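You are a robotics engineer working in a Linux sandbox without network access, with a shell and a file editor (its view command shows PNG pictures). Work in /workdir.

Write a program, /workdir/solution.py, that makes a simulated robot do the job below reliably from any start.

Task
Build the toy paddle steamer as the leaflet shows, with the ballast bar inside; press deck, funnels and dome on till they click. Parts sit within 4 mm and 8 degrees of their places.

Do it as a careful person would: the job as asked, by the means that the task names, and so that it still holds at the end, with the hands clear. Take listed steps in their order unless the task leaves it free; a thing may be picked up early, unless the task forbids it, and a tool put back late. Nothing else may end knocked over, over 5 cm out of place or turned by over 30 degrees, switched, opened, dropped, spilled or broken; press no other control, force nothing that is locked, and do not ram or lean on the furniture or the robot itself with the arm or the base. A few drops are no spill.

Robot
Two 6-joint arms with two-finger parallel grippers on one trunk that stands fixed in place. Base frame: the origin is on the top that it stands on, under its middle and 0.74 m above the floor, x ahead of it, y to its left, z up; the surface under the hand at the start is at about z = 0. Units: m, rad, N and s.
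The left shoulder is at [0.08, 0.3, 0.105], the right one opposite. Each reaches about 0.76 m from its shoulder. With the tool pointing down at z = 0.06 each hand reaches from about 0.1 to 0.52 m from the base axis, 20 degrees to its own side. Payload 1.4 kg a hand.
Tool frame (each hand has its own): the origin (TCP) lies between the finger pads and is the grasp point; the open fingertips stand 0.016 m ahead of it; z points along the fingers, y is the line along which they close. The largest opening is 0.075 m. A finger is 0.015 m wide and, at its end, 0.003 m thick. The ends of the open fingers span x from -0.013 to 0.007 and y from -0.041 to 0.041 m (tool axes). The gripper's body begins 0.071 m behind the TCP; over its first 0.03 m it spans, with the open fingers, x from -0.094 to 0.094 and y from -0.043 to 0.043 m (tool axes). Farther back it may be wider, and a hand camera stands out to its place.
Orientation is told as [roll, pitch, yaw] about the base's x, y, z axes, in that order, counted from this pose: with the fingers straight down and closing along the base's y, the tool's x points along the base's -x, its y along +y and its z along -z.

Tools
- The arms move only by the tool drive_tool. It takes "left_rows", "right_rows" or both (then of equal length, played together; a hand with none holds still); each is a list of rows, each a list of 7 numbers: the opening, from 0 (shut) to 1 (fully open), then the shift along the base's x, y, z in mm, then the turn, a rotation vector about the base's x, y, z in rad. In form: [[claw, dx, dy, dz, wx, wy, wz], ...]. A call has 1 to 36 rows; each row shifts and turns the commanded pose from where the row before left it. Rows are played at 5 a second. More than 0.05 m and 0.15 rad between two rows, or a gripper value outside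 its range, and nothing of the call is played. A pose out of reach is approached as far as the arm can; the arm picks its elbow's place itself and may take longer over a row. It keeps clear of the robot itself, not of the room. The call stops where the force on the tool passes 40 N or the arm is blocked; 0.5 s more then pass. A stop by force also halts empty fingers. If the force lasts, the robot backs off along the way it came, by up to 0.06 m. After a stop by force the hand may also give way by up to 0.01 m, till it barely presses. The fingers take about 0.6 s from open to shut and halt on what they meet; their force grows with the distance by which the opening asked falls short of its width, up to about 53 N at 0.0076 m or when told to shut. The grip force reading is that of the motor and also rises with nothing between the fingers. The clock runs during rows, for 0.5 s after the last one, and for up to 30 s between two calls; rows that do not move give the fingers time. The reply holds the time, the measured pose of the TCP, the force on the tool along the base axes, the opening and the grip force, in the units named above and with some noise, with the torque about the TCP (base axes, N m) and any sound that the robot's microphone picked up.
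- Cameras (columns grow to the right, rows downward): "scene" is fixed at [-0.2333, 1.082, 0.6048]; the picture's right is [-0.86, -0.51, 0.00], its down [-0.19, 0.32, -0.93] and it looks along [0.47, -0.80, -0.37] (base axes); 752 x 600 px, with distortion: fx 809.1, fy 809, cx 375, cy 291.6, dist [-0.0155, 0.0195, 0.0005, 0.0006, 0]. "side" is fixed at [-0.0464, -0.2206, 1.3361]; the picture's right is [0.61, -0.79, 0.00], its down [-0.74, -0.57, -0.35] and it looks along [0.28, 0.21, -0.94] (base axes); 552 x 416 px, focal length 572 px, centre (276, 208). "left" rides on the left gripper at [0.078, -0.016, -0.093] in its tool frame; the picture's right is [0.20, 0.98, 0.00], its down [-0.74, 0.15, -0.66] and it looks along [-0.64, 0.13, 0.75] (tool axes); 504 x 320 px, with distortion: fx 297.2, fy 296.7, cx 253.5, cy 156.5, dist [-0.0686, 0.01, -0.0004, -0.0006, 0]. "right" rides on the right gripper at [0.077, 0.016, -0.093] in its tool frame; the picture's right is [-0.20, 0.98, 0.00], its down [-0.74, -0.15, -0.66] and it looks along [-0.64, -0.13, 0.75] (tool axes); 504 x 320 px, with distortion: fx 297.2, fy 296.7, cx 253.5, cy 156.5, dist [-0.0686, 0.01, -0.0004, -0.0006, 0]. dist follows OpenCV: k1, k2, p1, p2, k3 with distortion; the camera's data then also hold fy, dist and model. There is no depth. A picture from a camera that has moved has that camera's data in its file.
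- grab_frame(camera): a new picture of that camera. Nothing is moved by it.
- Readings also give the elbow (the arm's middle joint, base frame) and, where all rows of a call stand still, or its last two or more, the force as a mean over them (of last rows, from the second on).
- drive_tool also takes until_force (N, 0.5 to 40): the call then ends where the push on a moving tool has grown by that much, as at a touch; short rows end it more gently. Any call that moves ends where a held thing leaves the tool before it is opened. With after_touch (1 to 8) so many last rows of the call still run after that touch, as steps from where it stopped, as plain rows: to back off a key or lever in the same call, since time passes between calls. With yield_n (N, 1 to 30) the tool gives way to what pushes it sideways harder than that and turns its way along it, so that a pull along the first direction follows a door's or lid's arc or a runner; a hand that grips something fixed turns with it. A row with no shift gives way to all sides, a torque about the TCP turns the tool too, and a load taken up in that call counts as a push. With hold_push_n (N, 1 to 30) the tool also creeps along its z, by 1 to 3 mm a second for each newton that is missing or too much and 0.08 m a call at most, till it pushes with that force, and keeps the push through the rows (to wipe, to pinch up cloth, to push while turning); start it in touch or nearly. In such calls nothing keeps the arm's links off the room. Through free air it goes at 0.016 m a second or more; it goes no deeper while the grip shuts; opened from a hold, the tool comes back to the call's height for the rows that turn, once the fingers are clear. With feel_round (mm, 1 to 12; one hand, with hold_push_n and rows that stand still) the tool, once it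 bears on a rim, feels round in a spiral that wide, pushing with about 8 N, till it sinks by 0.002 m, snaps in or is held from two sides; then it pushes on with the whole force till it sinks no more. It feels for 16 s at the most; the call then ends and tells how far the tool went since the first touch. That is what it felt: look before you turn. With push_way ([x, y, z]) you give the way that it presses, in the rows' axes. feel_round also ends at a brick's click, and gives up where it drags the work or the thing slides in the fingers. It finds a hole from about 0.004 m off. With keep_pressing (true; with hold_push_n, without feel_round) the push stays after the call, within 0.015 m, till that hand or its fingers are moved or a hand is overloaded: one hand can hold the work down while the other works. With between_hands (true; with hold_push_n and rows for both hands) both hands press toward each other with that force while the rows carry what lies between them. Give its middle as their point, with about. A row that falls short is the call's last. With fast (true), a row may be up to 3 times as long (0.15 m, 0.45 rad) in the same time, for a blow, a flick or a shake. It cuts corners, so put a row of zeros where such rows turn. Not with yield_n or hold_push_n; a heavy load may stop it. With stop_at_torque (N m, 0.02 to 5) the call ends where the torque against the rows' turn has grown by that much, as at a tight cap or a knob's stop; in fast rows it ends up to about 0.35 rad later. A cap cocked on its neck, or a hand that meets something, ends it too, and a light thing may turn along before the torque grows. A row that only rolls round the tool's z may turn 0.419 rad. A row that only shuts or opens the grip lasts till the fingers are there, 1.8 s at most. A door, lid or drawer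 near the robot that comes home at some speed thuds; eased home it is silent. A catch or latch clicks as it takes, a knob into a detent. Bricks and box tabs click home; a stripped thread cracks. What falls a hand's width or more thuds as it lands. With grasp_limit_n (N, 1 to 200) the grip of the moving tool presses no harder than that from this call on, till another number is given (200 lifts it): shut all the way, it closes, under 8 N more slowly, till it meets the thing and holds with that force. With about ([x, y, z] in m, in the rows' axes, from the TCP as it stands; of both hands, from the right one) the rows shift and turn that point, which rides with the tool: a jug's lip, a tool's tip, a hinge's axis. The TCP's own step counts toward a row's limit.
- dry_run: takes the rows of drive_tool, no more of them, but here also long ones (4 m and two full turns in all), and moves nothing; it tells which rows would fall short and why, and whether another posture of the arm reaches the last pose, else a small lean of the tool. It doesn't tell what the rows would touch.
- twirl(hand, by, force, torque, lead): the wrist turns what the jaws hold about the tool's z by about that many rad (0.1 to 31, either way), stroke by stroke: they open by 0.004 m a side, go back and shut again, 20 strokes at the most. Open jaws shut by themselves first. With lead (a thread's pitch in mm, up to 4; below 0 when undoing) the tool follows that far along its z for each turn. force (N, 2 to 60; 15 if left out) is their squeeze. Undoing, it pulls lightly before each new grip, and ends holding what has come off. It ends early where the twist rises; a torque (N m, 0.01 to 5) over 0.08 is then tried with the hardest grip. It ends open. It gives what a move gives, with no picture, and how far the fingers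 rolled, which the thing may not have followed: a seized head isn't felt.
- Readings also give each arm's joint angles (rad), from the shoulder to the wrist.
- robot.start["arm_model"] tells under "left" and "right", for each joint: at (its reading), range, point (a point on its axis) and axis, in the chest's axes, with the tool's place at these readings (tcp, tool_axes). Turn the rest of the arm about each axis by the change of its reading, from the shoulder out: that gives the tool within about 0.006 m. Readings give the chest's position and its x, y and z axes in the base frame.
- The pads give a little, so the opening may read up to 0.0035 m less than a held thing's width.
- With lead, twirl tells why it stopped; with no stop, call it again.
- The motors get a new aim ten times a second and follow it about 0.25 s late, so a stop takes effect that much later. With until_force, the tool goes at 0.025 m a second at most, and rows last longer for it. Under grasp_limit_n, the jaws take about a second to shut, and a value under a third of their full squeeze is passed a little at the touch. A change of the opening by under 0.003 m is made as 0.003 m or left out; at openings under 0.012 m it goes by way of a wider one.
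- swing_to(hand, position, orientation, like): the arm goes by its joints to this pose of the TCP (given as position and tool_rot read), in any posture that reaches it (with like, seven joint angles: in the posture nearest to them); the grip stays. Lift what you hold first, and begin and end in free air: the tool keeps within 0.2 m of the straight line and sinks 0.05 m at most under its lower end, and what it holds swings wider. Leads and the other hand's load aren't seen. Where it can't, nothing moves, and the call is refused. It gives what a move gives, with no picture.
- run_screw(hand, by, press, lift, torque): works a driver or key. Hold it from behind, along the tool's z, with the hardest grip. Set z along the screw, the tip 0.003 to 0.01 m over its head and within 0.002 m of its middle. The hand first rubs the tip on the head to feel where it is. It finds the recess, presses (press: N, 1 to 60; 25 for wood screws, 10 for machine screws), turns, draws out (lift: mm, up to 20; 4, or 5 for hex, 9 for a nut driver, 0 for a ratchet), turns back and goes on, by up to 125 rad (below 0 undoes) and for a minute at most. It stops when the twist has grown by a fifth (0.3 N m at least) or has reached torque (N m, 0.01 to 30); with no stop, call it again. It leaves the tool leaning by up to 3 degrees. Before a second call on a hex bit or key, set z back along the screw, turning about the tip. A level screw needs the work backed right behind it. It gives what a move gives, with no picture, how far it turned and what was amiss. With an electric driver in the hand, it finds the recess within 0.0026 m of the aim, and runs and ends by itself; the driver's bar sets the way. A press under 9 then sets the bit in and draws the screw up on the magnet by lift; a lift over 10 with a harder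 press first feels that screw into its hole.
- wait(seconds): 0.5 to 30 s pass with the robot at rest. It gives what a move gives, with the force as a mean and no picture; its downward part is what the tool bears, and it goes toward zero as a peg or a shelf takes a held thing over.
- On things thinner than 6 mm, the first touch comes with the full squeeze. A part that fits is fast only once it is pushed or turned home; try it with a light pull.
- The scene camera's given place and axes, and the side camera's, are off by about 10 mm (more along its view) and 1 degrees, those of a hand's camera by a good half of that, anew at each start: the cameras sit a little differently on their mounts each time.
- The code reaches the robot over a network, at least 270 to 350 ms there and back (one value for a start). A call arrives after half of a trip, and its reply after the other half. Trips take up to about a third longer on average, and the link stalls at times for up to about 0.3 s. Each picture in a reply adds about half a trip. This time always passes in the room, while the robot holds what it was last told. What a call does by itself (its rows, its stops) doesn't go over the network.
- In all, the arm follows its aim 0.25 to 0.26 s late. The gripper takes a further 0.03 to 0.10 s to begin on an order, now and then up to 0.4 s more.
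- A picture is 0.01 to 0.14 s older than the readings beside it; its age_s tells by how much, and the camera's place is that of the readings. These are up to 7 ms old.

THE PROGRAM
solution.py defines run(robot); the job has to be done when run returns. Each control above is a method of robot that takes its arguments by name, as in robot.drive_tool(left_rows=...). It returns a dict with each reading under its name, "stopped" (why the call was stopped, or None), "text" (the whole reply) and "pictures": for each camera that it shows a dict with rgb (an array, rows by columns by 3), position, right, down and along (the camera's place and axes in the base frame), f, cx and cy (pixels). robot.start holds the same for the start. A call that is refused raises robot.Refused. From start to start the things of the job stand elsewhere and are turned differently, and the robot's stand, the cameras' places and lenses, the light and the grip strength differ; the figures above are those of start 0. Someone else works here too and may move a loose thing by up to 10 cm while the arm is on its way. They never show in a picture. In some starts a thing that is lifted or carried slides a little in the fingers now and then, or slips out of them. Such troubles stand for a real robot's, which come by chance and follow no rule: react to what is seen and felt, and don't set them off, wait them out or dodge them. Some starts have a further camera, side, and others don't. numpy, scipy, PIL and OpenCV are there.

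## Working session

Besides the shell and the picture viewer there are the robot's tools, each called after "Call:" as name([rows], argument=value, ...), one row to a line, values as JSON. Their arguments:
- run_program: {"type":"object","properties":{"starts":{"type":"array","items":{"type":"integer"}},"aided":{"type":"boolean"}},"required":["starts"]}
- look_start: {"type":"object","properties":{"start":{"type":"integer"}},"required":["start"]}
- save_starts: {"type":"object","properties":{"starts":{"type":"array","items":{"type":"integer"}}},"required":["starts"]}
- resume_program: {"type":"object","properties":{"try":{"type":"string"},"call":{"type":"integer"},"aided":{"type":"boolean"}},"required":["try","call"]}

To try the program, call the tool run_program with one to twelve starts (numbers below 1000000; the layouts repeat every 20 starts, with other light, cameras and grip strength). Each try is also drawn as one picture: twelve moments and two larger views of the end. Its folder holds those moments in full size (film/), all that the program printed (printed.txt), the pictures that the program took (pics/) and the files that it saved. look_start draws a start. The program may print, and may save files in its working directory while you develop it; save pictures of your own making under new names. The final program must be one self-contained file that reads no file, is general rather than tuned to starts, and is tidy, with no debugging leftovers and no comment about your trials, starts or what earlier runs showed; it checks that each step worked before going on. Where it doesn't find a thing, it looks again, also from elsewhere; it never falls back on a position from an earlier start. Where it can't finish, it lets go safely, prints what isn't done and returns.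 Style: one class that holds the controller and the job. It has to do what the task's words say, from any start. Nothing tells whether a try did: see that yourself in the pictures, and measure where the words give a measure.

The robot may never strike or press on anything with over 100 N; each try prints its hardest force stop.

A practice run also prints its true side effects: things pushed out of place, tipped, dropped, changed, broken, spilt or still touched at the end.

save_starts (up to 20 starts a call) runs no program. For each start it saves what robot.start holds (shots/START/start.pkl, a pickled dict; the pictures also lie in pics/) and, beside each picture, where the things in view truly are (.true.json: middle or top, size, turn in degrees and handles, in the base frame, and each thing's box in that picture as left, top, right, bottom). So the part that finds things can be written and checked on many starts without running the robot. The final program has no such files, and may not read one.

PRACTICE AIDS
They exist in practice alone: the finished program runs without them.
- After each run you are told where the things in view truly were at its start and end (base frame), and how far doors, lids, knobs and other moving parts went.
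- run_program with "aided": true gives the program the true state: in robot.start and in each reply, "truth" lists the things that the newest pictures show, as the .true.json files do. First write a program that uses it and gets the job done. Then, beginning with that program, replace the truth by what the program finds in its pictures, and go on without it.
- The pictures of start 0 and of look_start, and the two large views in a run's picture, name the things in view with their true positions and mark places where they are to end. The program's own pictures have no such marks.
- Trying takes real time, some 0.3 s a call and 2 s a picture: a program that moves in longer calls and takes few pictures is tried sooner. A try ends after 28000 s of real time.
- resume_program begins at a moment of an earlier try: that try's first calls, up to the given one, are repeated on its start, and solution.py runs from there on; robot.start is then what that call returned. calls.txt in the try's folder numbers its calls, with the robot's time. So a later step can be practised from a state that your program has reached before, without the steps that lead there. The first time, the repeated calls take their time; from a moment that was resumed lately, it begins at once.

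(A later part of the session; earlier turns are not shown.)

```bash
cd /workdir && cat src/g_move.py
```

```text
    # -----------------------------------------------------------------------------------------
    # Moving the arms
    # -----------------------------------------------------------------------------------------

    def tool_at(self, arm, q):
        """Where the tool truly is at such readings of the joints."""
        return motion(self.state[arm.slot]) @ forward(arm.side, q + self.joint_errors(arm, self.state))

    def readings_for(self, arm, tool):
        """What the joints read when the tool truly is at that pose, in their range or not."""
        foot = motion(self.state[arm.slot])
        return backward(arm.side, inverse(foot) @ tool) - self.joint_errors(arm, self.state)

    def posture_for(self, arm, tool):
        return posture(arm.side, forward(arm.side, self.readings_for(arm, tool)))

    def drive(self, arm, commands, pace=1.0, rest=1, **options):
        """Plays the rows that lead the arm's command through the given joint angles."""
        path = [arm.command]
        for goal in np.clip(commands, JOINT_LOW, JOINT_HIGH):
            steps = 6 * steps_between(forward(arm.side, np.linspace(path[-1], goal, 7)))
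            count = max(norm(steps[:, :3]).max() / 0.045, norm(steps[:, 3:]).max() / 0.14) / pace
            path += list(np.linspace(path[-1], goal, int(count) + 2)[1:])
        rows = rows_for(arm.side, path + path[-1:] * rest, arm.claw)
        for first in range(0, len(rows), 36):
            reply = self.robot.drive_tool(**{arm.hand + "_rows": rows[first:first + 36]}, **options)
            self.read(reply)
            if reply["stopped"] or "out of reach" in reply["text"]:
                for each in self.arms:
                    each.command, each.in_step = each.q, False
                raise RuntimeError(f"the {arm.hand} arm stopped: {reply['stopped'] or 'out of reach'}")
        arm.command = path[-1]

    def fall_in_step(self, arm):
        """After a stop the commanded pose is not known; a swing on the spot sets it anew."""
        tool = forward(arm.side, arm.command)
        angles = Rotation.from_matrix((tool @ FINGERS_DOWN)[:3, :3]).as_euler("xyz")
        with suppress(self.robot.Refused):
            self.read(self.robot.swing_to(hand=arm.hand, position=tool[:3, 3].tolist(),
                                          orientation=angles.tolist()))
            arm.in_step = True

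    def reaches(self, arm, tools, opening):
        """Asks the robot whether the arm gets to these poses, one after the other, clear of its body."""
        self.make_room_for(arm)
        first, *others = [self.posture_for(arm, tool) for tool in tools]
        up, onward = self.route(arm, first)
        if self.own_room(arm, self.tool_at(arm, np.array(onward + others)), opening).min() < -0.002:
            return False
        way = subdivided([arm.q, *up, *onward], 0.3)[-33:]
        path = [arm.command, *way[1:], *np.add([first, *others], OVERSHOOT)]
        rows = rows_for(arm.side, path, opening / FULL_OPENING)
        return "fall short" not in self.robot.dry_run(**{arm.hand + "_rows": rows})["text"]

    def lead(self, arm, q, ways):
        """How far joints are to be commanded ahead to turn those ways (1 or -1); with 0 they are slack."""
        weight = SAG + (arm.load.weight if arm.load else 0)
        return ways * (friction(arm.side, q) + np.where(ways > 0, *arm.sticking)) - push_lead(arm.side, q, weight)

    def slack(self, arm):
        """The command under which no joint is pulled either way."""
        return arm.q + self.lead(arm, arm.q, 0)

    def follow(self, arm, postures, **options):
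        """Moves through postures, commanding each joint ahead by as much as friction holds it back."""
        at, ways, commands = arm.q, np.clip((arm.command - self.slack(arm)) / arm.friction, -1, 1), []
        for q in postures:
            moving = np.abs(q - at) > 0.0006
            ways, at = np.where(moving, np.sign(q - at), ways), np.where(moving, q, at)
            commands.append(at + self.lead(arm, at, ways))
        self.drive(arm, commands, **options)

    def glide(self, arm, tool, stride=0.006, bias=(0, 0, 0)):
        """Moves the tool to a pose in a straight line; all the while it is drawn aside by `bias`."""
        poses = shift(bias) @ straight(self.pose_of(arm), tool, stride)
        self.follow(arm, [self.posture_for(arm, pose) for pose in poses])

    def nudge(self, arm, step):
        """Turns joints by small angles, and learns how hard they stick.

        Under a steady pull a joint sticks and then jumps; a short pull moves it more finely.
        """
        goal, slack = arm.q + step, self.slack(arm)
        pulled = arm.q + self.lead(arm, arm.q, np.sign(step))
        if np.abs(step).max() < 0.012:
            self.drive(arm, [slack, *[pulled + PULSE_GAIN * step] * 2, slack], rest=0)
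        else:
            shares = np.linspace(1, 0, int(np.abs(step).max() / 0.02) + 3)**1.3
            self.drive(arm, pulled + np.outer(1 - shares, step), rest=2)
        joints = (step < 0).astype(int), np.arange(6)
        short = np.clip(np.sign(step) * (goal - arm.q), -0.005, 0.008)
        arm.sticking[joints] = np.clip(arm.sticking[joints] + 0.6 * short, -0.6 * arm.friction, 0.02)

    def line_up(self, arm, goal, points, tolerance):
        """Nudges the joints till no point that rides with the tool is off its goal by the tolerance."""
        def distance():
            return norm(misses(arm.side, arm.q, goal, points, 1)[:-1].mean(axis=0))

        farthest = distance() + 0.006
        for leniency in np.linspace(1, 1.7, 8):
            around = misses(arm.side, arm.q + 1e-5 * np.eye(7, 6, -1), goal, points, tolerance)
            miss, slopes = around[0], (around[1:] - around[0]).reshape(6, -1) / 1e-5
            if norm(miss).max() < leniency:
                return
            for joints in JOINT_SETS:
                step, some = np.zeros(6), slopes[joints]
                step[joints] = np.linalg.solve(some @ some.T + 400 * np.eye(len(joints)), -some @ miss.ravel())
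                step = (arm.q + step).clip(JOINT_LOW + 0.02, JOINT_HIGH - 0.02) - arm.q
                step[np.abs(slopes).max(axis=1) * np.abs(step) < 0.4] = 0
                if norm(miss + (step @ slopes).reshape(-1, 3)).max() < 0.8 * leniency:
                    break
            self.nudge(arm, step)
            if distance() > farthest:
                break
        if distance() > 0.006:
            arm.sticking[:], arm.in_step = 0, False
            raise RuntimeError(f"something is in the way of the {arm.hand} hand")

    def sink(self, arm, level=0.0):
        """Lowers the tool gently, with the shoulder alone; tells whether it gets down to a level."""
        stride = 0.005
        while stride < 0.009 and self.pose_of(arm)[2, 3] > level:
            height = forward(arm.side, arm.q)[2, 3]
            command = dipped(arm.side, arm.q, stride) + self.lead(arm, arm.q, SHOULDER)
            self.drive(arm, np.linspace(arm.command, command, 4)[1:])
            if height - forward(arm.side, arm.q)[2, 3] < 0.0012:
                stride += 0.003
        return self.pose_of(arm)[2, 3] <= level

    def shuffle(self, arm, tool, way):
        """Walks the load on from a pose of the tool in short hops; at a wall the soft wrist gives way.

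        After each hop the load is set down with a wiggle.
        """
        goal = arm.q
        for distance in np.array([0, 2.5, 5, 7.5, 10]) * MM:
            height = self.tool_at(arm, np.r_[arm.q[:3], goal[3:]])[2, 3]
            goal = self.posture_for(arm, lifted(shift(distance * way) @ tool, height - tool[2, 3]))
            ways = np.clip((goal - arm.q) / 0.002 - 0.5 * SHOULDER, -1, 1)
            hop = goal + self.lead(arm, goal, ways)
            down = dipped(arm.side, goal, 0.004) + self.lead(arm, goal, ways * [1, 0, 1, 1, 1, 0] + SHOULDER)
            self.drive(arm, [hop, hop, down - WIGGLE, down - WIGGLE, down + WIGGLE, down + WIGGLE, down], rest=0)

    def set_opening(self, arm, width):
        arm.claw = min(width / FULL_OPENING, 1.0)
        self.drive(arm, [arm.command], grasp_limit_n=GRIP_FORCE)

    def surroundings(self, without=None):
        """A search tree of points on everything that a hand must not touch, but for the table."""
        points = [apply(pose, shape.points) for shape, pose in self.solids(without)]
        return cKDTree(np.vstack(points + self.fences), balanced_tree=False, compact_nodes=False)

    def own_room(self, arm, tools, opening):
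        """How much nearer the hand may come to the robot itself, by its readings as well as in truth."""
        return np.minimum(body_room(arm.side, self.readings_for(arm, tools) + OVERSHOOT, opening),
                          body_room(arm.side, backward(arm.side, tools), opening) + 0.004)

    def height_of(self, points):
        """How far points are above the board or the table."""
        return points[..., 2] - BOARD_TOP * (self.on_board(points) > -0.005)

    def clearance(self, arm, tools, surroundings):
        """How near the hand and its load come to anything, for each pose of the tool."""
        opening = round(max(arm.opening, arm.claw * FULL_OPENING), 3)
        centres, radii = hand_balls(opening)
        if arm.load:
            load = apply(arm.hold, thinned(arm.load.shape.points, 0.008))
            centres, radii = np.vstack([centres, load]), np.r_[radii, np.full(len(load), 0.002)]
        placed = apply(tools, centres)
        near = np.minimum(surroundings.query(placed, eps=0.1, distance_upper_bound=0.1)[0], self.height_of(placed))
        return np.minimum((near - radii).min(axis=-1), self.own_room(arm, tools, opening) + 0.008)

    def route(self, arm, goal):
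        """Postures that lead up as far as is needed to clear everything, and on across and down."""
        surroundings = self.surroundings(arm.load)
        ends = [self.pose_of(arm), self.tool_at(arm, goal)]
        routes = []
        for drawn_in, height in product((0, 0.5, 1), np.arange(0.03, 0.3, 0.025)):
            rises = [np.unique(np.linspace(0, max(height - end[2, 3], 0), 4)) for end in ends]
            up, down = [[self.posture_for(arm, tool) for tool in lifted(end, rise)]
                        for end, rise in zip(ends, rises)]
            tops = np.array([up[-1], down[-1]])
            across = [tops[0], *(tops + drawn_in * (PARKED - tops) * [0, 1, 1, 1, 1, 0]), tops[1]]
            room = min(self.clearance(arm, self.tool_at(arm, subdivided(across, 0.06)), surroundings).min(),
                       self.own_room(arm, self.tool_at(arm, np.array(up + down)), 0.05).min() + 0.018)
            routes.append((room, up[1:], across[1:3] * bool(drawn_in) + down[::-1]))
            if room > 0.018:
                break
        return max(routes, key=lambda route: route[0])[1:]

    def make_room_for(self, arm):
        for other in self.arms:
            if other is not arm and norm(other.q - PARKED) > 0.2:
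                self.travel(other, PARKED)

    def travel(self, arm, goal, opening=None):
        """Goes to a posture by a free way, after the other arm has been parked."""
        if goal is not PARKED:
            self.make_room_for(arm)
        arm.sticking /= 2
        claw = arm.claw
        arm.claw = new_claw = claw if opening is None or arm.load else opening / FULL_OPENING
        up, onward = self.route(arm, goal)
        if up and new_claw != claw:
            arm.claw = claw
            self.follow(arm, up, rest=0)
            up, arm.claw = [], new_claw
        self.follow(arm, up + onward, pace=0.7 if arm.load else 1.0, rest=2)
        if not arm.in_step or np.abs(arm.q - goal).max() > 0.05:
            self.fall_in_step(arm)
```

```bash
cd /workdir && ls runs/027_start121/pics/*.png | sed 's/.*\///' | tr '\n' ' '; echo; grep grab runs/027_start121/calls.txt | awk '{printf "%s:%s ", $1, $2}'; cat dev/tail.py; cat dev/rec.py | head -120
```

```text
000_left.png 000_right.png 000_scene.png 000_side.png 005_left.png 008_left.png 011_left.png 015_right.png 018_right.png 021_right.png 026_left.png 029_left.png 031_left.png 036_right.png 038_right.png 041_right.png 046_left.png 048_left.png 051_left.png 053_left.png 056_left.png 060_right.png 062_right.png 065_right.png 067_right.png 069_right.png 074_left.png 076_left.png 079_left.png 082_left.png 086_left.png 095_left.png 097_left.png 113_left.png 117_left.png 121_left.png 123_left.png 125_left.png 129_left.png 132_left.png 138_left.png 141_left.png 144_left.png 147_left.png 148_left.png 152_left.png 156_left.png 159_left.png 165_left.png 169_left.png 171_left.png 174_left.png 176_left.png 179_left.png 182_left.png 196_left.png 198_left.png 214_left.png 222_left.png 224_left.png 228_right.png 230_right.png 234_left.png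 238_left.png 251_left.png 260_left.png 266_right.png 268_right.png 270_right.png 272_right.png 275_left.png 280_left.png 285_left.png 288_left.png 294_right.png 296_right.png 298_right.png 300_right.png 303_right.png 305_right.png 308_right.png 310_right.png 312_right.png 316_left.png 327_right.png 330_right.png 334_left.png 336_left.png 338_left.png 340_left.png 342_left.png 345_right.png 347_right.png 350_right.png 352_right.png 354_right.png 
4:10.0 6:11.8 8:20.2 11:30.4 13:32.2 15:40.6 18:52.5 20:58.2 22:62.9 25:71.0 27:74.9 29:81.4 32:93.3 34:97.0 36:105.7 38:108.9 40:111.5 43:121.7 45:125.2 47:133.8 49:137.0 51:139.6 54:166.1 56:170.6 58:178.6 61:183.8 64:189.0 72:206.8 74:211.7 87:240.8 91:247.5 94:255.0 96:258.3 98:263.3 101:269.1 104:274.0 109:286.0 112:290.5 115:294.6 118:298.6 119:299.3 122:304.8 126:310.5 129:314.6 134:322.1 138:328.8 140:333.3 142:336.5 144:340.5 147:346.0 150:352.3 162:383.8 164:387.2 179:419.2 186:432.2 188:438.4 191:445.8 193:453.4 197:467.7 200:473.3 212:501.8 221:517.6 226:529.9 228:535.4 230:542.5 232:547.4 235:556.6 239:563.5 244:571.2 247:576.7 252:589.7 254:596.9 256:604.0 258:609.4 261:616.1 263:619.7 265:628.2 267:631.4 269:634.0 273:654.8 283:679.4 286:689.5 289:700.2 291:703.7 293:712.4 295:715.6 297:718.2 300:728.2 302:731.8 304:740.2 306:743.4 308:745.9 

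def run(robot):
    import sys
    sys.path.insert(0, '/workdir/dev')
    import rec
    b, go = rec.instrument(globals(), robot)
    go(lambda b: b.build())
"""dev only: logging + snapshots"""
import pickle,time,traceback,numpy as np,functools,os
np.set_printoptions(precision=1,suppress=True,linewidth=200)
class Rob:
    def __init__(s,r,log): s.r=r;s.start=r.start;s.Refused=r.Refused;s.n=0;s.log=log;s.truth={};s.calls=[];s.t=0;s.upd(r.start)
    def upd(s,r):
        f=[t for t in r.get('truth') or [] if t['name']=='toy funnel']
        for t in r.get('truth') or []: s.truth[t['name']]=[t]
        if f:s.truth['toy funnel']=f
    def __getattr__(s,name):
        def call(**kw):
            s.n+=1;r=getattr(s.r,name)(**kw);s.upd(r);s.t=r.get('t',s.t);s.last=r
            s.calls.append((s.n,name,kw,{k:v for k,v in r.items() if k not in('pictures','text')}))
            if name=='dry_run':
                if 'every row' not in r['text']:s.log('   dry',s.n,__import__('re').sub(r'(\d+, ){3,}','.. ',r['text'])[:130])
            elif name!='grab_frame':
                s.st=r
                ex=[l for l in r['text'].split('\n') if not l.startswith(('left','right','chest','t:','truth'))]
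                if ex or r.get('stopped'):s.log('   !!',s.n,r.get('stopped'),ex)
            return r
        return call
def snap(b):
    nm=lambda f:None if f is None else getattr(f,'name',None) or f.hand
    return dict(state=b.state.copy(),cov=b.covariance.astype(np.float64),things={t.name:dict(parent=nm(t.parent),**{k:v for k,v in vars(t).items() if k in('local','seen','clicked','presses','tries','failed_grasps')},nostand=not t.in_stand) for t in b.things},
      arms=[{k:(nm(v) if k=='load' else np.copy(v) if isinstance(v,np.ndarray) else v) for k,v in vars(a).items() if k not in('camera','fingers','parent')} for a in b.arms],
      fixtures=[([(p.paint,p.corners*1000) for p in s.pieces],T) for s,T in b.fixtures],leaflet=getattr(b,'leaflet',None))
def restore(b,S,G):
    by={t.name:t for t in b.things};by.update({a.hand:a for a in b.arms});by[None]=None
    b.state=S['state'].copy();b.covariance=S['cov'].astype(float)
    for t in b.things:
        d=dict(S['things'][t.name]);d['parent']=by[d['parent']]
        if d.pop('nostand'):t.in_stand=False;t.shape=t.bare
        vars(t).update(d)
    for a,d in zip(b.arms,S['arms']):vars(a).update({k:np.copy(v) if isinstance(v,np.ndarray) else v for k,v in d.items()});a.load=by[d['load']];a.friction=G['friction'](a.side,a.q)
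    if len(b.fixtures)!=len(S['fixtures']):b.fixtures=[(G['solid'](*p),T) for p,T in S['fixtures']]
    b.leaflet=S['leaflet']
    if hasattr(b,'undone') and b.undone():b.at_work=b.undone()[0]
    if b.board.local is not None and not getattr(b,"_f",0):b.fence_off();b._f=1
TN={'hull':'toy hull','deck':'toy deck','cabin':'toy cabin','roof':'cabin roof','wheelhouse':'toy wheelhouse','rear funnel':'toy funnel','front funnel':'toy funnel','dome':'wheelhouse dome','barrel':'toy barrel','lifebuoy':'toy lifebuoy','mast':'toy mast'}
def instrument(G,robot):
    f=open('log.txt','w');t0=time.time()
    def log(*a): print(*a,file=f,flush=True)
    import ctypes;libc=ctypes.CDLL('libc.so.6');libc.mallopt(-3,1<<20)
    held=[]
    def gate(take):
        import fcntl,select
        if not take:
            for x in held:x.close()
            held.clear();libc.malloc_trim(0)
        while take and not held:
            for k in range(7):
                x=open('/tmp/gate%d'%k,'a')
                try:fcntl.flock(x,fcntl.LOCK_EX|fcntl.LOCK_NB);held.append(x);break
                except OSError:x.close()
            else:select.select([],[],[],3)
    R=Rob(robot,log);B=G['SteamerBuilder'];depth=[0];os.makedirs('snap',exist_ok=True)
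    pickle.dump({k:({h:v[h] for h in('left','right') if h in v} if k=='pictures' else v) for k,v in robot.start.items()},open('snap/start.pkl','wb'))
    inv,vec,norm=G['inverse'],G['vector_of'],G['norm']
    def nm(x):
        if isinstance(x,(int,float)):return '%.4g'%x
        return getattr(x,'name',None) or getattr(x,'hand',None) or ''
    def tru(b,t):
        c=b.centre_of(t);L=R.truth.get(TN.get(t.name,t.name))
        if not L:return ''
        x=min(L,key=lambda x:norm(c-x['centre']));return 'truth %s y%d t%d est-true %s'%(np.array(x['centre'])*1000,x['yaw'],x['tilt'],(c-x['centre'])*1000)
    def where(b,t):
        if t.local is None:return 'unknown'
        T=b.pose_of(t);return '%s y%.0f t%.0f %s'%(b.centre_of(t)*1000,np.degrees(np.arctan2(T[1,0],T[0,0])),np.degrees(np.arccos(np.clip(T[2,2],-1,1))),tru(b,t))
    def miss(b,arm,tool): return G['steps_between'](np.array([tool,b.pose_of(arm)]))[0]*1000
    def force(arm): return 'F%s w%.1f'%(np.array(R.st[arm.hand+'_force']),R.st[arm.hand+'_width']*1000)
    def after_look(b,r,arm,*a,**k):
        o=' '.join('%s%s:%.2f/%.0f/%d'%('' if t.seen else '!',t.name.split()[-1][:6],t.fit.share,t.fit.surprise,t.fit.length) for t in b.things if t.seen is not None)
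        if arm.load:
            T=b.relative(arm,arm.load);c=arm.load.shape.centre
            o+=' | inhand %s %s'%((G['point_of'](T,c)-G['point_of'](b._hold,c))*1000,vec(T@inv(b._hold))[3:]*1000)
            if arm.load.carrier.local is not None:o+=' off %s %.0f'%(b.off_seat(arm.load)[0]*1000,b.off_seat(arm.load)[1]*1000)
        return o
    def after_plan(b,r,part,*a,**k):
        T=b.pose_of(part)@r.tool
        return '%s cost %.2f w%.0f tilt %.0f stop %s'%(r.arm.hand,r.cost,r.width*1000,np.degrees(np.arccos(-T[2,2])),None if r.stop is None else (r.stop[:3,3]*1000,round(r.stop[2,2],1)))
    AFTER=dict(look=after_look,plan=after_plan,
      examine=lambda b,r,part,*a,**k:'%s %s'%(r,where(b,part)),
      recognise=lambda b,r,*a,**k:' '.join('%.2f:%.0f%s@%d,%d'%(x.share,x.evidence,'' if x.deviations is G['LYING_FLAT'] else 't',*x.pose[:2,3]*1000) for x in r[:4]),
      line_up=lambda b,r,arm,q,*a,**k:'miss %s'%miss(b,arm,b.tool_at(arm,q)),
      sink=lambda b,r,arm,level=0:'%s left %.1f %s'%(r,(b.pose_of(arm)[2,3]-level)*1000,force(arm)),
      foot_error=lambda b,r,part,place:'%s turn %s %s'%(r*1000,vec(b.relative(part.carrier,part)@inv(place))[3:]*1000,tru(b,part)),
      shuffle=lambda b,r,arm,way,*a:'way %s off %s %s'%(way,b.off_seat(arm.load)[0]*1000,force(arm)),
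      find_boat=lambda b,r,*a:'%s %s'%(r,where(b,b.hull)),
      glide=lambda b,r,arm,*T,**k:'miss %s %s'%(miss(b,arm,T[-1]),force(arm)),
      set_opening=lambda b,r,arm,*a,**k:force(arm)+' g%.0f'%R.st[arm.hand+'_grasp_force'],
      travel=lambda b,r,arm,q,*a,**k:'dq %s'%((arm.q-q)*1000).round(),
      inspect=lambda b,r,part,*a,**k:'%s off %s %.0f %s'%(r,b.off_seat(part)[0]*1000,b.off_seat(part)[1]*1000,where(b,part)) if part.local is not None else 'gone',
      drive=lambda b,r,arm,*a,**k:'%s %s'%(b.pose_of(arm)[:3,3]*1000,force(arm)))
    stack=[]
    def wrap(name):
        fn=getattr(B,name)
        @functools.wraps(fn)
        def w(b,*a,**k):
            head=' '.join([name]+[nm(x) for x in a if nm(x)]);c0=time.process_time()
            quiet=name=='drive' and stack[-1:] not in(['press'],['shuffle']) or name=='travel' or name=='glide' and stack[-1:]==['line_up']
            if name not in AFTER:log(' '*len(stack)+'>',head,'#%d t=%.0f'%(R.n,R.t))
            if name in('mount','plan','pick_up','carry','press','let_go','recover'):pickle.dump(snap(b),open('snap/%s_%d.pkl'%(name,R.n),'wb'))
            if name=='look':S=snap(b);b._hold=getattr(a[0],'hold',None);S['skip']=nm(k.get('skip',a[1] if len(a)>1 else None))
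            stack.append(name);n0=R.n
            if name in('survey','plan','mount'):gate(name=='survey')
            try:r=fn(b,*a,**k)
            except Exception as e:
                if not getattr(e,'told',0):log(' '*len(stack)+'EXC',head,repr(e));e.told=1
                raise
            finally:stack.pop()
            if name=='look':
                S['hand']=a[0].hand;S['pic']=R.last['pictures'][a[0].hand];S['truth']=R.last.get('truth');pickle.dump(S,open('snap/look_%d.pkl'%R.n,'wb'))
            if name in AFTER and not quiet:log(' '*len(stack)+head,'#%d%s'%(R.n,'x%d'%(R.n-n0) if R.n-n0>1 else ''),AFTER[name](b,r,*a,**k),*['[%.0fs]'%(time.process_time()-c0)]*(time.process_time()-c0>2))
            return r
        setattr(B,name,w)
    for n in list(AFTER)+['mount','locate','pick_up','carry','press','let_go','survey','get_bearings','recover','fall_in_step','press_home','set_down','enter','edge_in','check_boat','put_aside','clear_off','find_parts']:
        if hasattr(B,n):wrap(n)
    b=B(R)
    def go(fn):
        try:fn(b)
```

```bash
cd /workdir && cat src/a_geo.py
```

```text
"""Builds the toy paddle steamer with two arms and their hand cameras.

Every part is known by a small solid model.  The models are matched to the pictures of the
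hand cameras, and one Kalman filter holds both the poses of the parts and the errors of the
arms' readings.  For each part a planner picks the hand and the grasp, with a stop on the work
board if the part has to be turned over or round.  The part is lined up over its place by sight,
lowered into it, pressed if it has to click, and looked at again before the next one is taken.
"""
import re
from contextlib import suppress
from functools import lru_cache
from itertools import product
from types import SimpleNamespace as Record

import cv2
import numpy as np
from scipy.linalg import block_diag
from scipy.spatial import ConvexHull, cKDTree
from scipy.spatial.transform import Rotation

X, Y, Z = 0, 1, 2
MM = 0.001
HALF, QUARTER = np.pi, np.pi / 2
DOWN = np.array([0, 0, -1.0])


# ---------------------------------------------------------------------------------------------
# Rigid motions: 4 x 4 matrices, singly or in stacks
# ---------------------------------------------------------------------------------------------

def norm(v):
    return np.linalg.norm(v, axis=-1)


def unit(v):
    return v / (norm(v)[..., None] + 1e-12)


def ramp(value, low, high):
    return np.clip((value - low) / (high - low), 0, 1)


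def turn(axis, angle):
    angle = np.asarray(angle, float)
    pose = np.zeros(angle.shape + (4, 4)) + np.eye(4)
    i, j = (axis + 1) % 3, (axis + 2) % 3
    pose[..., i, i] = pose[..., j, j] = np.cos(angle)
    pose[..., j, i] = np.sin(angle)
    pose[..., i, j] = -np.sin(angle)
    return pose


def shift(offset):
    offset = np.asarray(offset, float)
    pose = np.zeros(offset.shape[:-1] + (4, 4)) + np.eye(4)
    pose[..., :3, 3] = offset
    return pose


def lifted(pose, height):
    return shift(np.multiply.outer(height, [0, 0, 1])) @ pose


def inverse(pose):
    return np.linalg.inv(pose)


def apply(pose, points):
    return points @ np.swapaxes(pose[..., :3, :3], -1, -2) + pose[..., None, :3, 3]


def point_of(pose, point):
    return pose[..., :3, :3] @ point + pose[..., :3, 3]


def motion(vector):
    """The pose for a shift and a rotation vector, given as six numbers."""
    vector = np.array(vector, float)
    pose = shift(vector[..., :3])
    pose[..., :3, :3] = Rotation.from_rotvec(vector[..., 3:]).as_matrix()
    return pose


def vector_of(pose):
    """The six numbers of a pose; undoes motion."""
    turned = Rotation.from_matrix(pose[..., :3, :3]).as_rotvec()
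    return np.concatenate([pose[..., :3, 3], turned], axis=-1)


def swing(start, end):
    """The smallest rotation that takes one direction to another."""
    axis = np.cross(start, end)
    angle = np.arctan2(norm(axis), np.dot(start, end))
    if norm(axis) < 1e-9:
        axis = np.cross(start, np.eye(3)[np.argmin(np.abs(start))])
    return motion(np.r_[0, 0, 0, unit(axis) * angle])


def spread(frame, deviations):
    """The covariance of a pose whose six deviations are given in a frame fixed to it."""
    axes = frame[:3, :3]
    carry = np.block([[axes, np.cross(frame[:3, 3], axes.T).T], [np.zeros((3, 3)), axes]])
    return carry @ np.diag(np.square(deviations)) @ carry.T


# ---------------------------------------------------------------------------------------------
# The arms
# ---------------------------------------------------------------------------------------------

SIDES = {"left": 1, "right": -1}
JOINT_LOW = np.array([-2.583, -1.535, 0.035, -1.535, 0.035, -2.059])
JOINT_HIGH = np.array([3.019, 2.059, 3.054, 1.535, 3.106, 2.059])
STIFFNESS = np.array([80, 80, 80, 10, 10, 10.0])              # N m / rad
FRICTION = np.array([7.5, 1, 16.5, 13.3, 11.6, 13]) * 0.001   # rad by which a joint trails its command
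DRAG = np.array([0, 4.6, 0.3, 0.3, 0.6, 0])                   # friction from the arm's weight, as N on the tool
SAG = np.array([0, 0.85, 0.55, 0.1, 0.1, 0])                  # weight that is not made up for, as N on the tool
PULSE_GAIN = np.array([1.6, 0.9, 0.9, 1.75, 1.75, 1.75])      # a short pull for each rad that it is to turn
OVERSHOOT = np.array([12, 0, 25, -20, 0, 0]) * 0.001          # how far a command may lie beyond its goal
SHOULDER, WIGGLE = np.eye(6)[1], 0.025 * np.eye(6)[5]
JOINT_SETS = [3, 4, 5], [1, 3, 4, 5], [0, 1, 3, 4, 5], [0, 1, 2, 3, 4, 5]     # the deftest first
PARKED = np.array([-0.6, -0.2, 1.5, 1.35, 1.57, 0.0])
LOOKOUTS = np.array([[-0.13, -0.13, 1.63, 1.48, 2.2, -1.85], [0.92, -0.34, 1.89, 1.43, 2.42, -1.81],
                     [0.14, -0.42, 1.94, 1.15, 0.84, 1.73], [-0.39, -0.37, 1.84, 1.3, 0.93, 1.95],
                     [-0.66, -0.09, 1.57, 1.39, 0.93, 1.77]])
FULL_OPENING = 0.075
FINGERS_DOWN = turn(Y, HALF)
PAD = np.array([-0.5, 0, 7.5]) * MM                       # the middle of the pads in the tool frame
TIP = np.array([-0.5, 0, 14.3]) * MM


def upper_arm(side, q):
    """The frame in the shoulder whose z axis runs along the upper arm."""
    return (shift([0.06, 0.3 * side, 0.105]) @ turn(Z, -side * q[..., 0]) @ shift([0.02, 0, 0])
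            @ turn(Y, q[..., 1]))


def forward(side, q):
    """The pose of the tool for joint angles."""
    shoulder, q = upper_arm(side, np.asarray(q)), np.moveaxis(q, -1, 0)
    return (shoulder @ shift([0, 0, 0.264]) @ turn(Y, q[2]) @ shift([-0.06, 0, 0.245])
            @ turn(Y, q[3]) @ shift([0, 0, 0.0748]) @ turn(X, -side * (q[4] - QUARTER))
            @ turn(Z, -side * q[5]) @ shift([0.044, 0, 0.1655]))


def backward(side, tool):
    """The joint angles for a pose of the tool; the elbow is left straight where it is too far."""
    wrist = point_of(tool, [-0.044, 0, -0.1655]) - [0.06, 0.3 * side, 0.105]
    heading = np.arctan2(wrist[..., 1], wrist[..., 0])
    hand = turn(Z, -heading) @ tool
    pitch = np.arctan2(hand[..., 0, 2], hand[..., 2, 2]) % (2 * np.pi)
    lean = -np.arcsin(np.clip(hand[..., 1, 2], -1, 1))
    roll = np.arctan2(hand[..., 1, 0], hand[..., 1, 1])
    out = norm(wrist[..., :2]) - 0.02 - 0.0748 * np.sin(pitch)
    up = wrist[..., 2] - 0.0748 * np.cos(pitch)
    upper, fore = 0.264, np.hypot(0.245, 0.06)
    bend = np.arccos(np.clip((out**2 + up**2 - upper**2 - fore**2) / (2 * upper * fore), -1, 1))
    shoulder = np.arctan2(out, up) - np.arctan2(fore * np.sin(bend), upper + fore * np.cos(bend))
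    elbow = bend + np.arctan2(0.06, 0.245)
    return np.stack([-side * heading, shoulder, elbow, pitch - shoulder - elbow,
                     QUARTER - side * lean, -side * roll], axis=-1)


def joint_room(q):
    """How far the tightest joint is from the end of the range that is put to use."""
    low = np.maximum(JOINT_LOW, [-1.7, -1.0, 0.45, -1.0, 0.5, -9])
    high = np.minimum(JOINT_HIGH, [1.55, 1.7, 2.9, 9, 2.64, 9])
    return np.minimum(q - low, high - q).min(axis=-1)


def body_room(side, q, opening):
    """How much farther the hand is from its own arm and the parked one than the robot lets it come."""
    def off_axis(points, length):
        return norm(points - np.clip(points[..., 2:], 0, length) * [0, 0, 1])

    centres, radii = [values[:-1] for values in hand_balls(opening)]
    placed, rooms = apply(forward(side, q), centres * [1, side, 1]), []
    for whose, angles, margin in [(side, q, 0.012), (-side, PARKED, 0.035)]:
        foot, arm = placed - [0.06, 0.3 * whose, 0], apply(inverse(upper_arm(whose, angles)), placed)
        rooms += [distances - radius - margin for distances, radius in
                  [(off_axis(foot, 0.06), 0.06), (norm(arm), 0.042), (off_axis(arm, 0.264), 0.03)]]
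    return (np.min(rooms, axis=0) - radii).min(axis=-1)


def tool_jacobian(side, q):
    """How the tool centre point moves with each joint (3 x 6)."""
    places = forward(side, q[..., None, :] + 1e-5 * np.eye(7, 6, -1))[..., :3, 3]
    return np.swapaxes(places[..., 1:, :] - places[..., :1, :], -1, -2) / 1e-5


def push_lead(side, q, force):
    """How far the joints are to be commanded ahead for the tool to push down with that force."""
    return -force * tool_jacobian(side, q)[..., 2, :] / STIFFNESS


def friction(side, q):
    return FRICTION + np.abs(push_lead(side, q, DRAG))


def posture(side, tool):
    """Joint angles for a pose; where the wrist cannot turn so far, the position comes first."""
    q = backward(side, tool)
    for _ in range(6):
        q = q.clip(JOINT_LOW + 0.025, JOINT_HIGH - 0.025)
        miss = tool[:3, 3] - forward(side, q)[:3, 3]
        if norm(miss) < 0.00005:
            break
        slopes = tool_jacobian(side, q)[:, :3]
        q[:3] += np.linalg.solve(slopes.T @ slopes + 0.0005 * np.eye(3), slopes.T @ miss)
    return q.clip(JOINT_LOW, JOINT_HIGH)


def dipped(side, q, depth):
    """The posture in which the shoulder alone has lowered the tool by that much."""
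    return q + SHOULDER * depth / -tool_jacobian(side, q)[2, 1]


def misses(side, q, goal, points, tolerance):
    """How far points that ride with the tool are from their goal, and in a last row how much it leans.

    All is in units of the tolerance, with heights taken along the way on which the shoulder lowers
    the tool.  A lean counts like the miss that it makes over 20 mm.
    """
    tool, target = forward(side, q), forward(side, goal)
    way = (apply(forward(side, dipped(side, goal, MM)) - target, points)).mean(axis=0)
    miss = apply(tool - target, points)
    miss[..., :2] -= miss[..., 2:].mean(axis=-2, keepdims=True) * way[:2] / way[2]
    lean = 0.02 * (tool - target)[..., None, :3, :3] @ target[2, :3]
    return np.concatenate([miss, lean], axis=-2) / tolerance


def steps_between(poses):
    """The shifts and turns, in the base axes, that lead from each pose to the next."""
    steps = vector_of(poses[1:] @ inverse(poses[:-1]))
    steps[:, :3] = np.diff(poses[:, :3, 3], axis=0)
    return steps


def rows_for(side, path, claw):
    """The rows of a call that lead the commanded pose along a path of joint angles."""
    poses = forward(side, np.array(path))
    poses[:, :3, 3] = poses[:, :3, 3].round(4)      # the robot counts in tenths of a millimetre
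    return [[float(claw), *(step[:3] / MM).tolist(), *step[3:].tolist()] for step in steps_between(poses)]


def subdivided(postures, stride):
    """A path of joint angles, filled in with steps no longer than `stride`."""
    legs = [np.linspace(a, b, int(norm(b - a) / stride) + 2)[1:] for a, b in zip(postures, postures[1:])]
    return np.vstack([postures[0], *legs])


def straight(start, end, stride):
    """Poses along a straight line, at most `stride` apart and closer together near its end."""
    whole = steps_between(np.array([start, end]))[0]
    length = max(norm(whole[:3]), 0.2 * norm(whole[3:]), 1e-6)
    left = [0.0]
    while left[-1] < length:
        left.append(left[-1] + min(stride, 0.0015 + left[-1]))
    poses = motion(np.outer(1 - np.array(left[-2::-1]) / left[-1], whole))
    return shift(start[:3, 3]) @ poses @ shift(-start[:3, 3]) @ start


def read_tool(reply, hand):
    pose = shift(reply[hand + "_position"])
    pose[:3, :3] = Rotation.from_euler("xyz", reply[hand + "_tool_rot"]).as_matrix()
    return pose @ FINGERS_DOWN


def read_joints(reply, hand):
    """The joint angles; they and the tool's turn are told coarsely, its position finely."""
    side, tool = SIDES[hand], read_tool(reply, hand)
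    q = 0.3 * backward(side, tool) + 0.7 * np.delete(reply[hand + "_joint angles"], 2)
    return q + np.linalg.pinv(tool_jacobian(side, q)) @ (tool - forward(side, q))[:3, 3]


def read_camera(picture):
    pose = shift(picture["position"])
    axes = np.c_[picture["right"], picture["down"], picture["along"]]
    pose[:3, :3] = Rotation.from_matrix(axes).as_matrix()
    return pose


@lru_cache(maxsize=64)
def hand_balls(opening):
    """Centres and radii of balls that cover the left hand; the last gives the camera a wide berth."""
    balls = []
    for z, thickness, margin, count in [(12.2, 2.7, 0, 4), (8.5, 3.4, 0, 4), (4, 4.2, 0, 5),
                                        (-2, 5.3, 0, 5), (-9, 6.6, 0.5, 5), (-18, 9.4, 1, 5),
                                        (-30, 14.4, 1.5, 5), (-45, 20.6, 2, 4), (-62, 27, 2, 4)]:
        radius = thickness / 2
        rear = -6.8 - 0.89 * (13.5 - z)
        for x in np.linspace(rear + radius, 5.9 - radius, count):
            y = opening / 2 / MM + radius + margin
            balls += [(x, side * y, z, radius + margin) for side in (1, -1)]
    balls += [(-78, side * (opening / 2 / MM + 14), -62, 14) for side in (1, -1)]
    balls += [(x, y, -88, 24) for x in (-76, -44, -12) for y in (-25, 0, 25)]
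    balls += [(-44, 0, -125, 42), (-44, 0, -195, 65), (35, 0, -115, 20), (78, -16, -93, 15), (78, 0, -100, 36)]
    balls = np.array(balls) * MM
    return balls[:, :3], balls[:, 3]
```

```bash
cd /workdir/dev && export OMP_NUM_THREADS=1 && cat > mont.py <<'E'
import sys,json,cv2,numpy as np,glob
from core import *
run=sys.argv[1];ids=sys.argv[2:]
ims=[]
for i in ids:
    f=glob.glob(f'../runs/{run}/pics/{int(i):03d}_*.png')[0]
    im=cv2.imread(f);cv2.putText(im,f.split('/')[-1],(5,20),0,.7,(0,0,255),2);ims.append(cv2.resize(im,None,fx=.8,fy=.8,interpolation=cv2.INTER_AREA))
while len(ims)%3:ims.append(ims[0]*0)
cv2.imwrite('v/a.png',np.vstack([np.hstack(ims[k:k+3]) for k in range(0,len(ims),3)]))
E
python mont.py 027_start121 266 268 270 272 294 296 298 300 303 305 308 310 312 327 330 345 347 350 352 354; cat ../runs/027_start121/pics/354_right.json; sed -n 120,140p rec.py
```

```text
{"position": [0.3731, -0.3748, 0.3978], "right": [0.5531, -0.833, 0.0157], "down": [-0.8329, -0.5525, 0.0345], "along": [-0.0201, -0.0323, -0.9992], "f": 297.2, "cx": 253.5, "cy": 156.5, "fy": 296.7, "dist": [-0.0686, 0.01, -0.0004, -0.0006, 0], "model": "radial", "age_s": 0.033}        try:fn(b)
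        except Exception: log(''.join(l+'\n' for l in traceback.format_exc().split('\n') if 'solution.py' in l or 'Error' in l));print(traceback.format_exc()[-150:])
        finally:
            pickle.dump(R.calls,open('calls.pkl','wb'));print('calls',R.n,'real',round(time.time()-t0),'cpu',round(time.process_time()),'sim',R.t,'MB',__import__('resource').getrusage(0).ru_maxrss//1024)
    return b,go
def resumed(G,robot,run,name):
    now=robot.start;D=f'/workdir/runs/{run}/snap/'
    class P:
        start=pickle.load(open(D+'start.pkl','rb'))
        def __getattr__(s,n):return getattr(robot,n)
    b,go=instrument(G,P());restore(b,pickle.load(open(D+name+'.pkl','rb')),G);b.robot.upd(now);b.robot.st=now if 'left_width' in now else P.start
    b.robot.n=int(name.split('_')[-1]);b.by={t.name.split()[0]:t for t in b.things}
    for p in b.parts:
        if any(a.load is p for a in b.arms):p.grasps=G['grasps_of'](p,False)
    return b,go
def which(robot):
    import glob
    o=[]
    for f in sorted(glob.glob('/workdir/runs/*/calls.pkl'),reverse=True)[:50]:
        C={c[0]:c[3] for c in pickle.load(open(f,'rb'))}
        for s in glob.glob(f.replace('calls.pkl','snap/*_*.pkl')):
```

View /workdir/dev/v/a.png

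```text
The path /workdir/dev/v/a.png does not exist. Please provide a valid path.
```

```bash
cd /workdir/dev && export OMP_NUM_THREADS=1 && ls ../v | head -3; sed -i "s#'v/a.png'#'../v/a.png'#" mont.py; python mont.py 027_start121 266 268 270 272 294 296 298 300 303 305 308 310 312 327 330 345 347 350 352 354
```

```text
a.png
b.png
c.png
```

View /workdir/v/a.png

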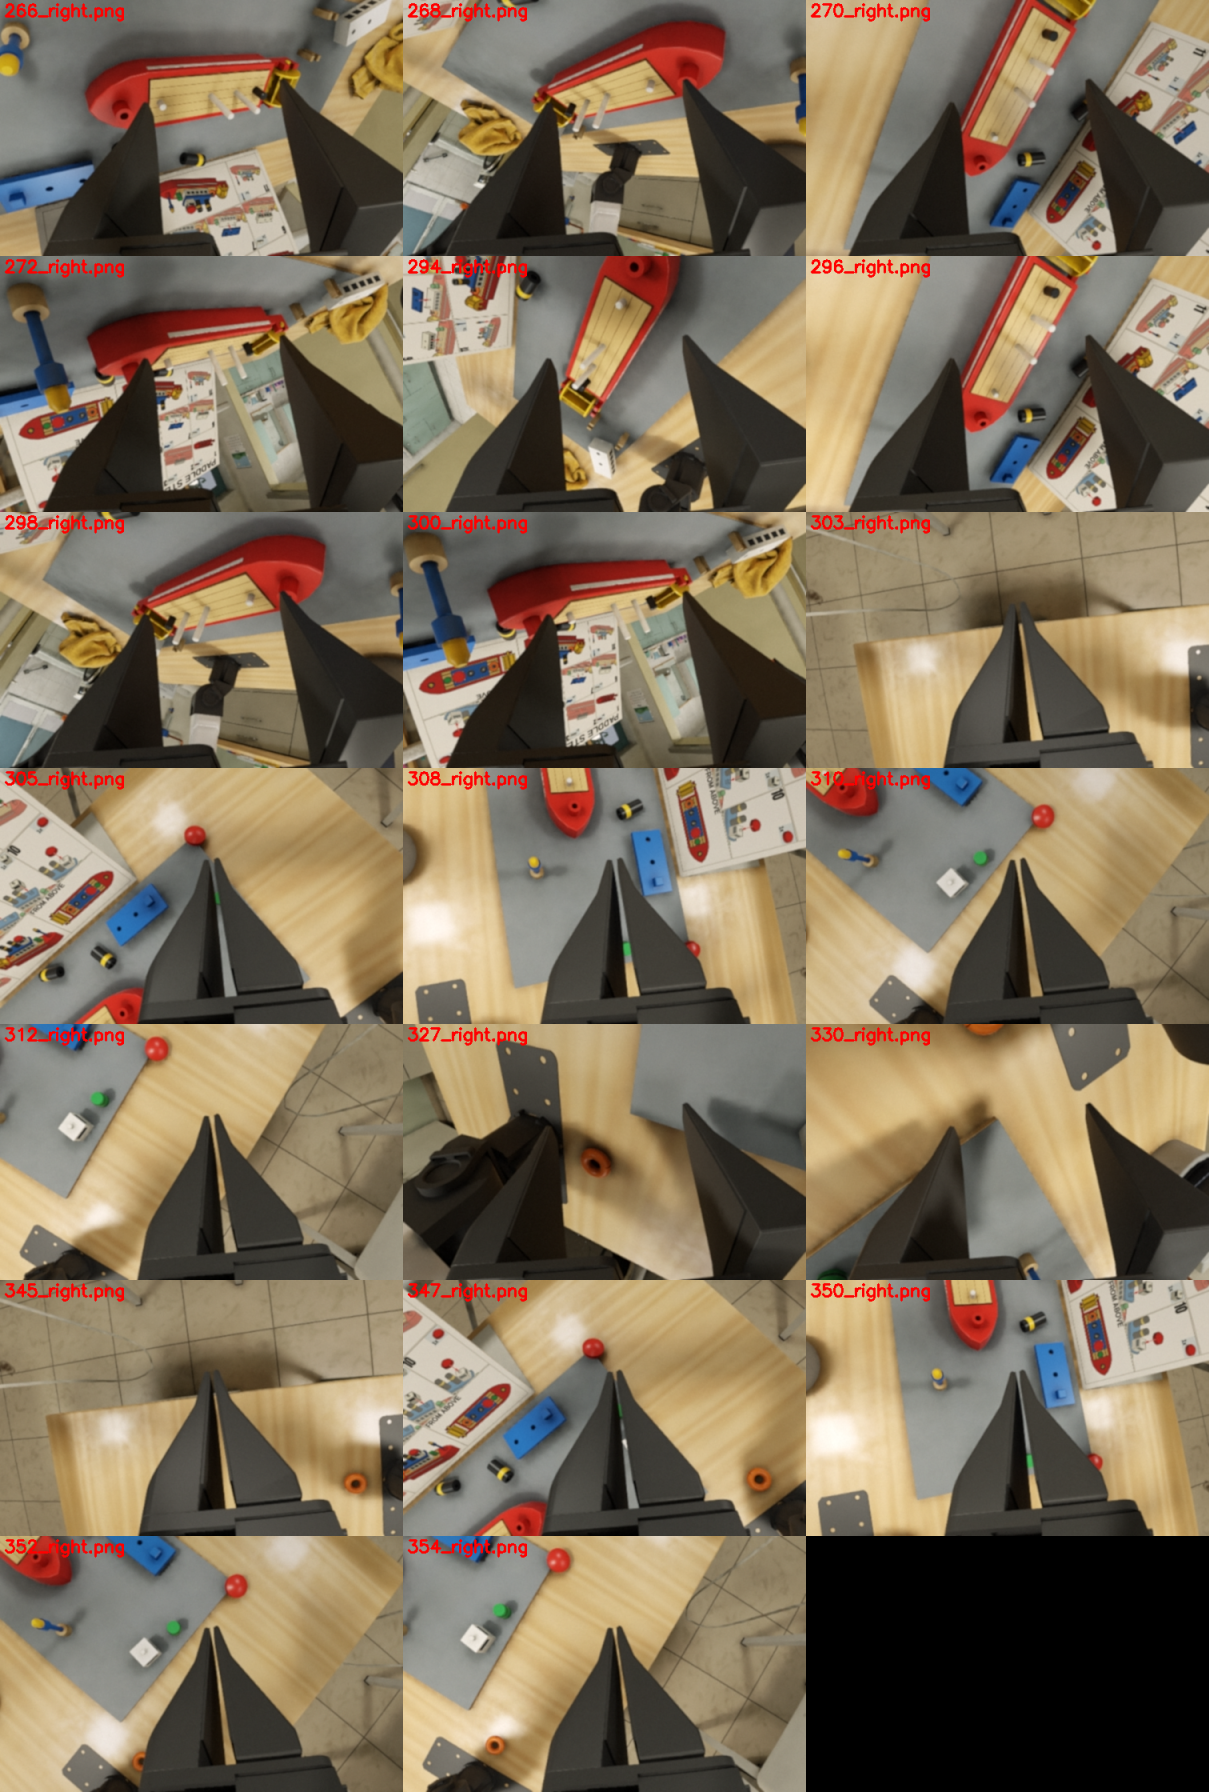

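```bash
cd /workdir/dev && export OMP_NUM_THREADS=1 && python mont.py 027_start121 228 230 234 238 251 260 275 280 285 288 316 334
```

```text
(no output)
```

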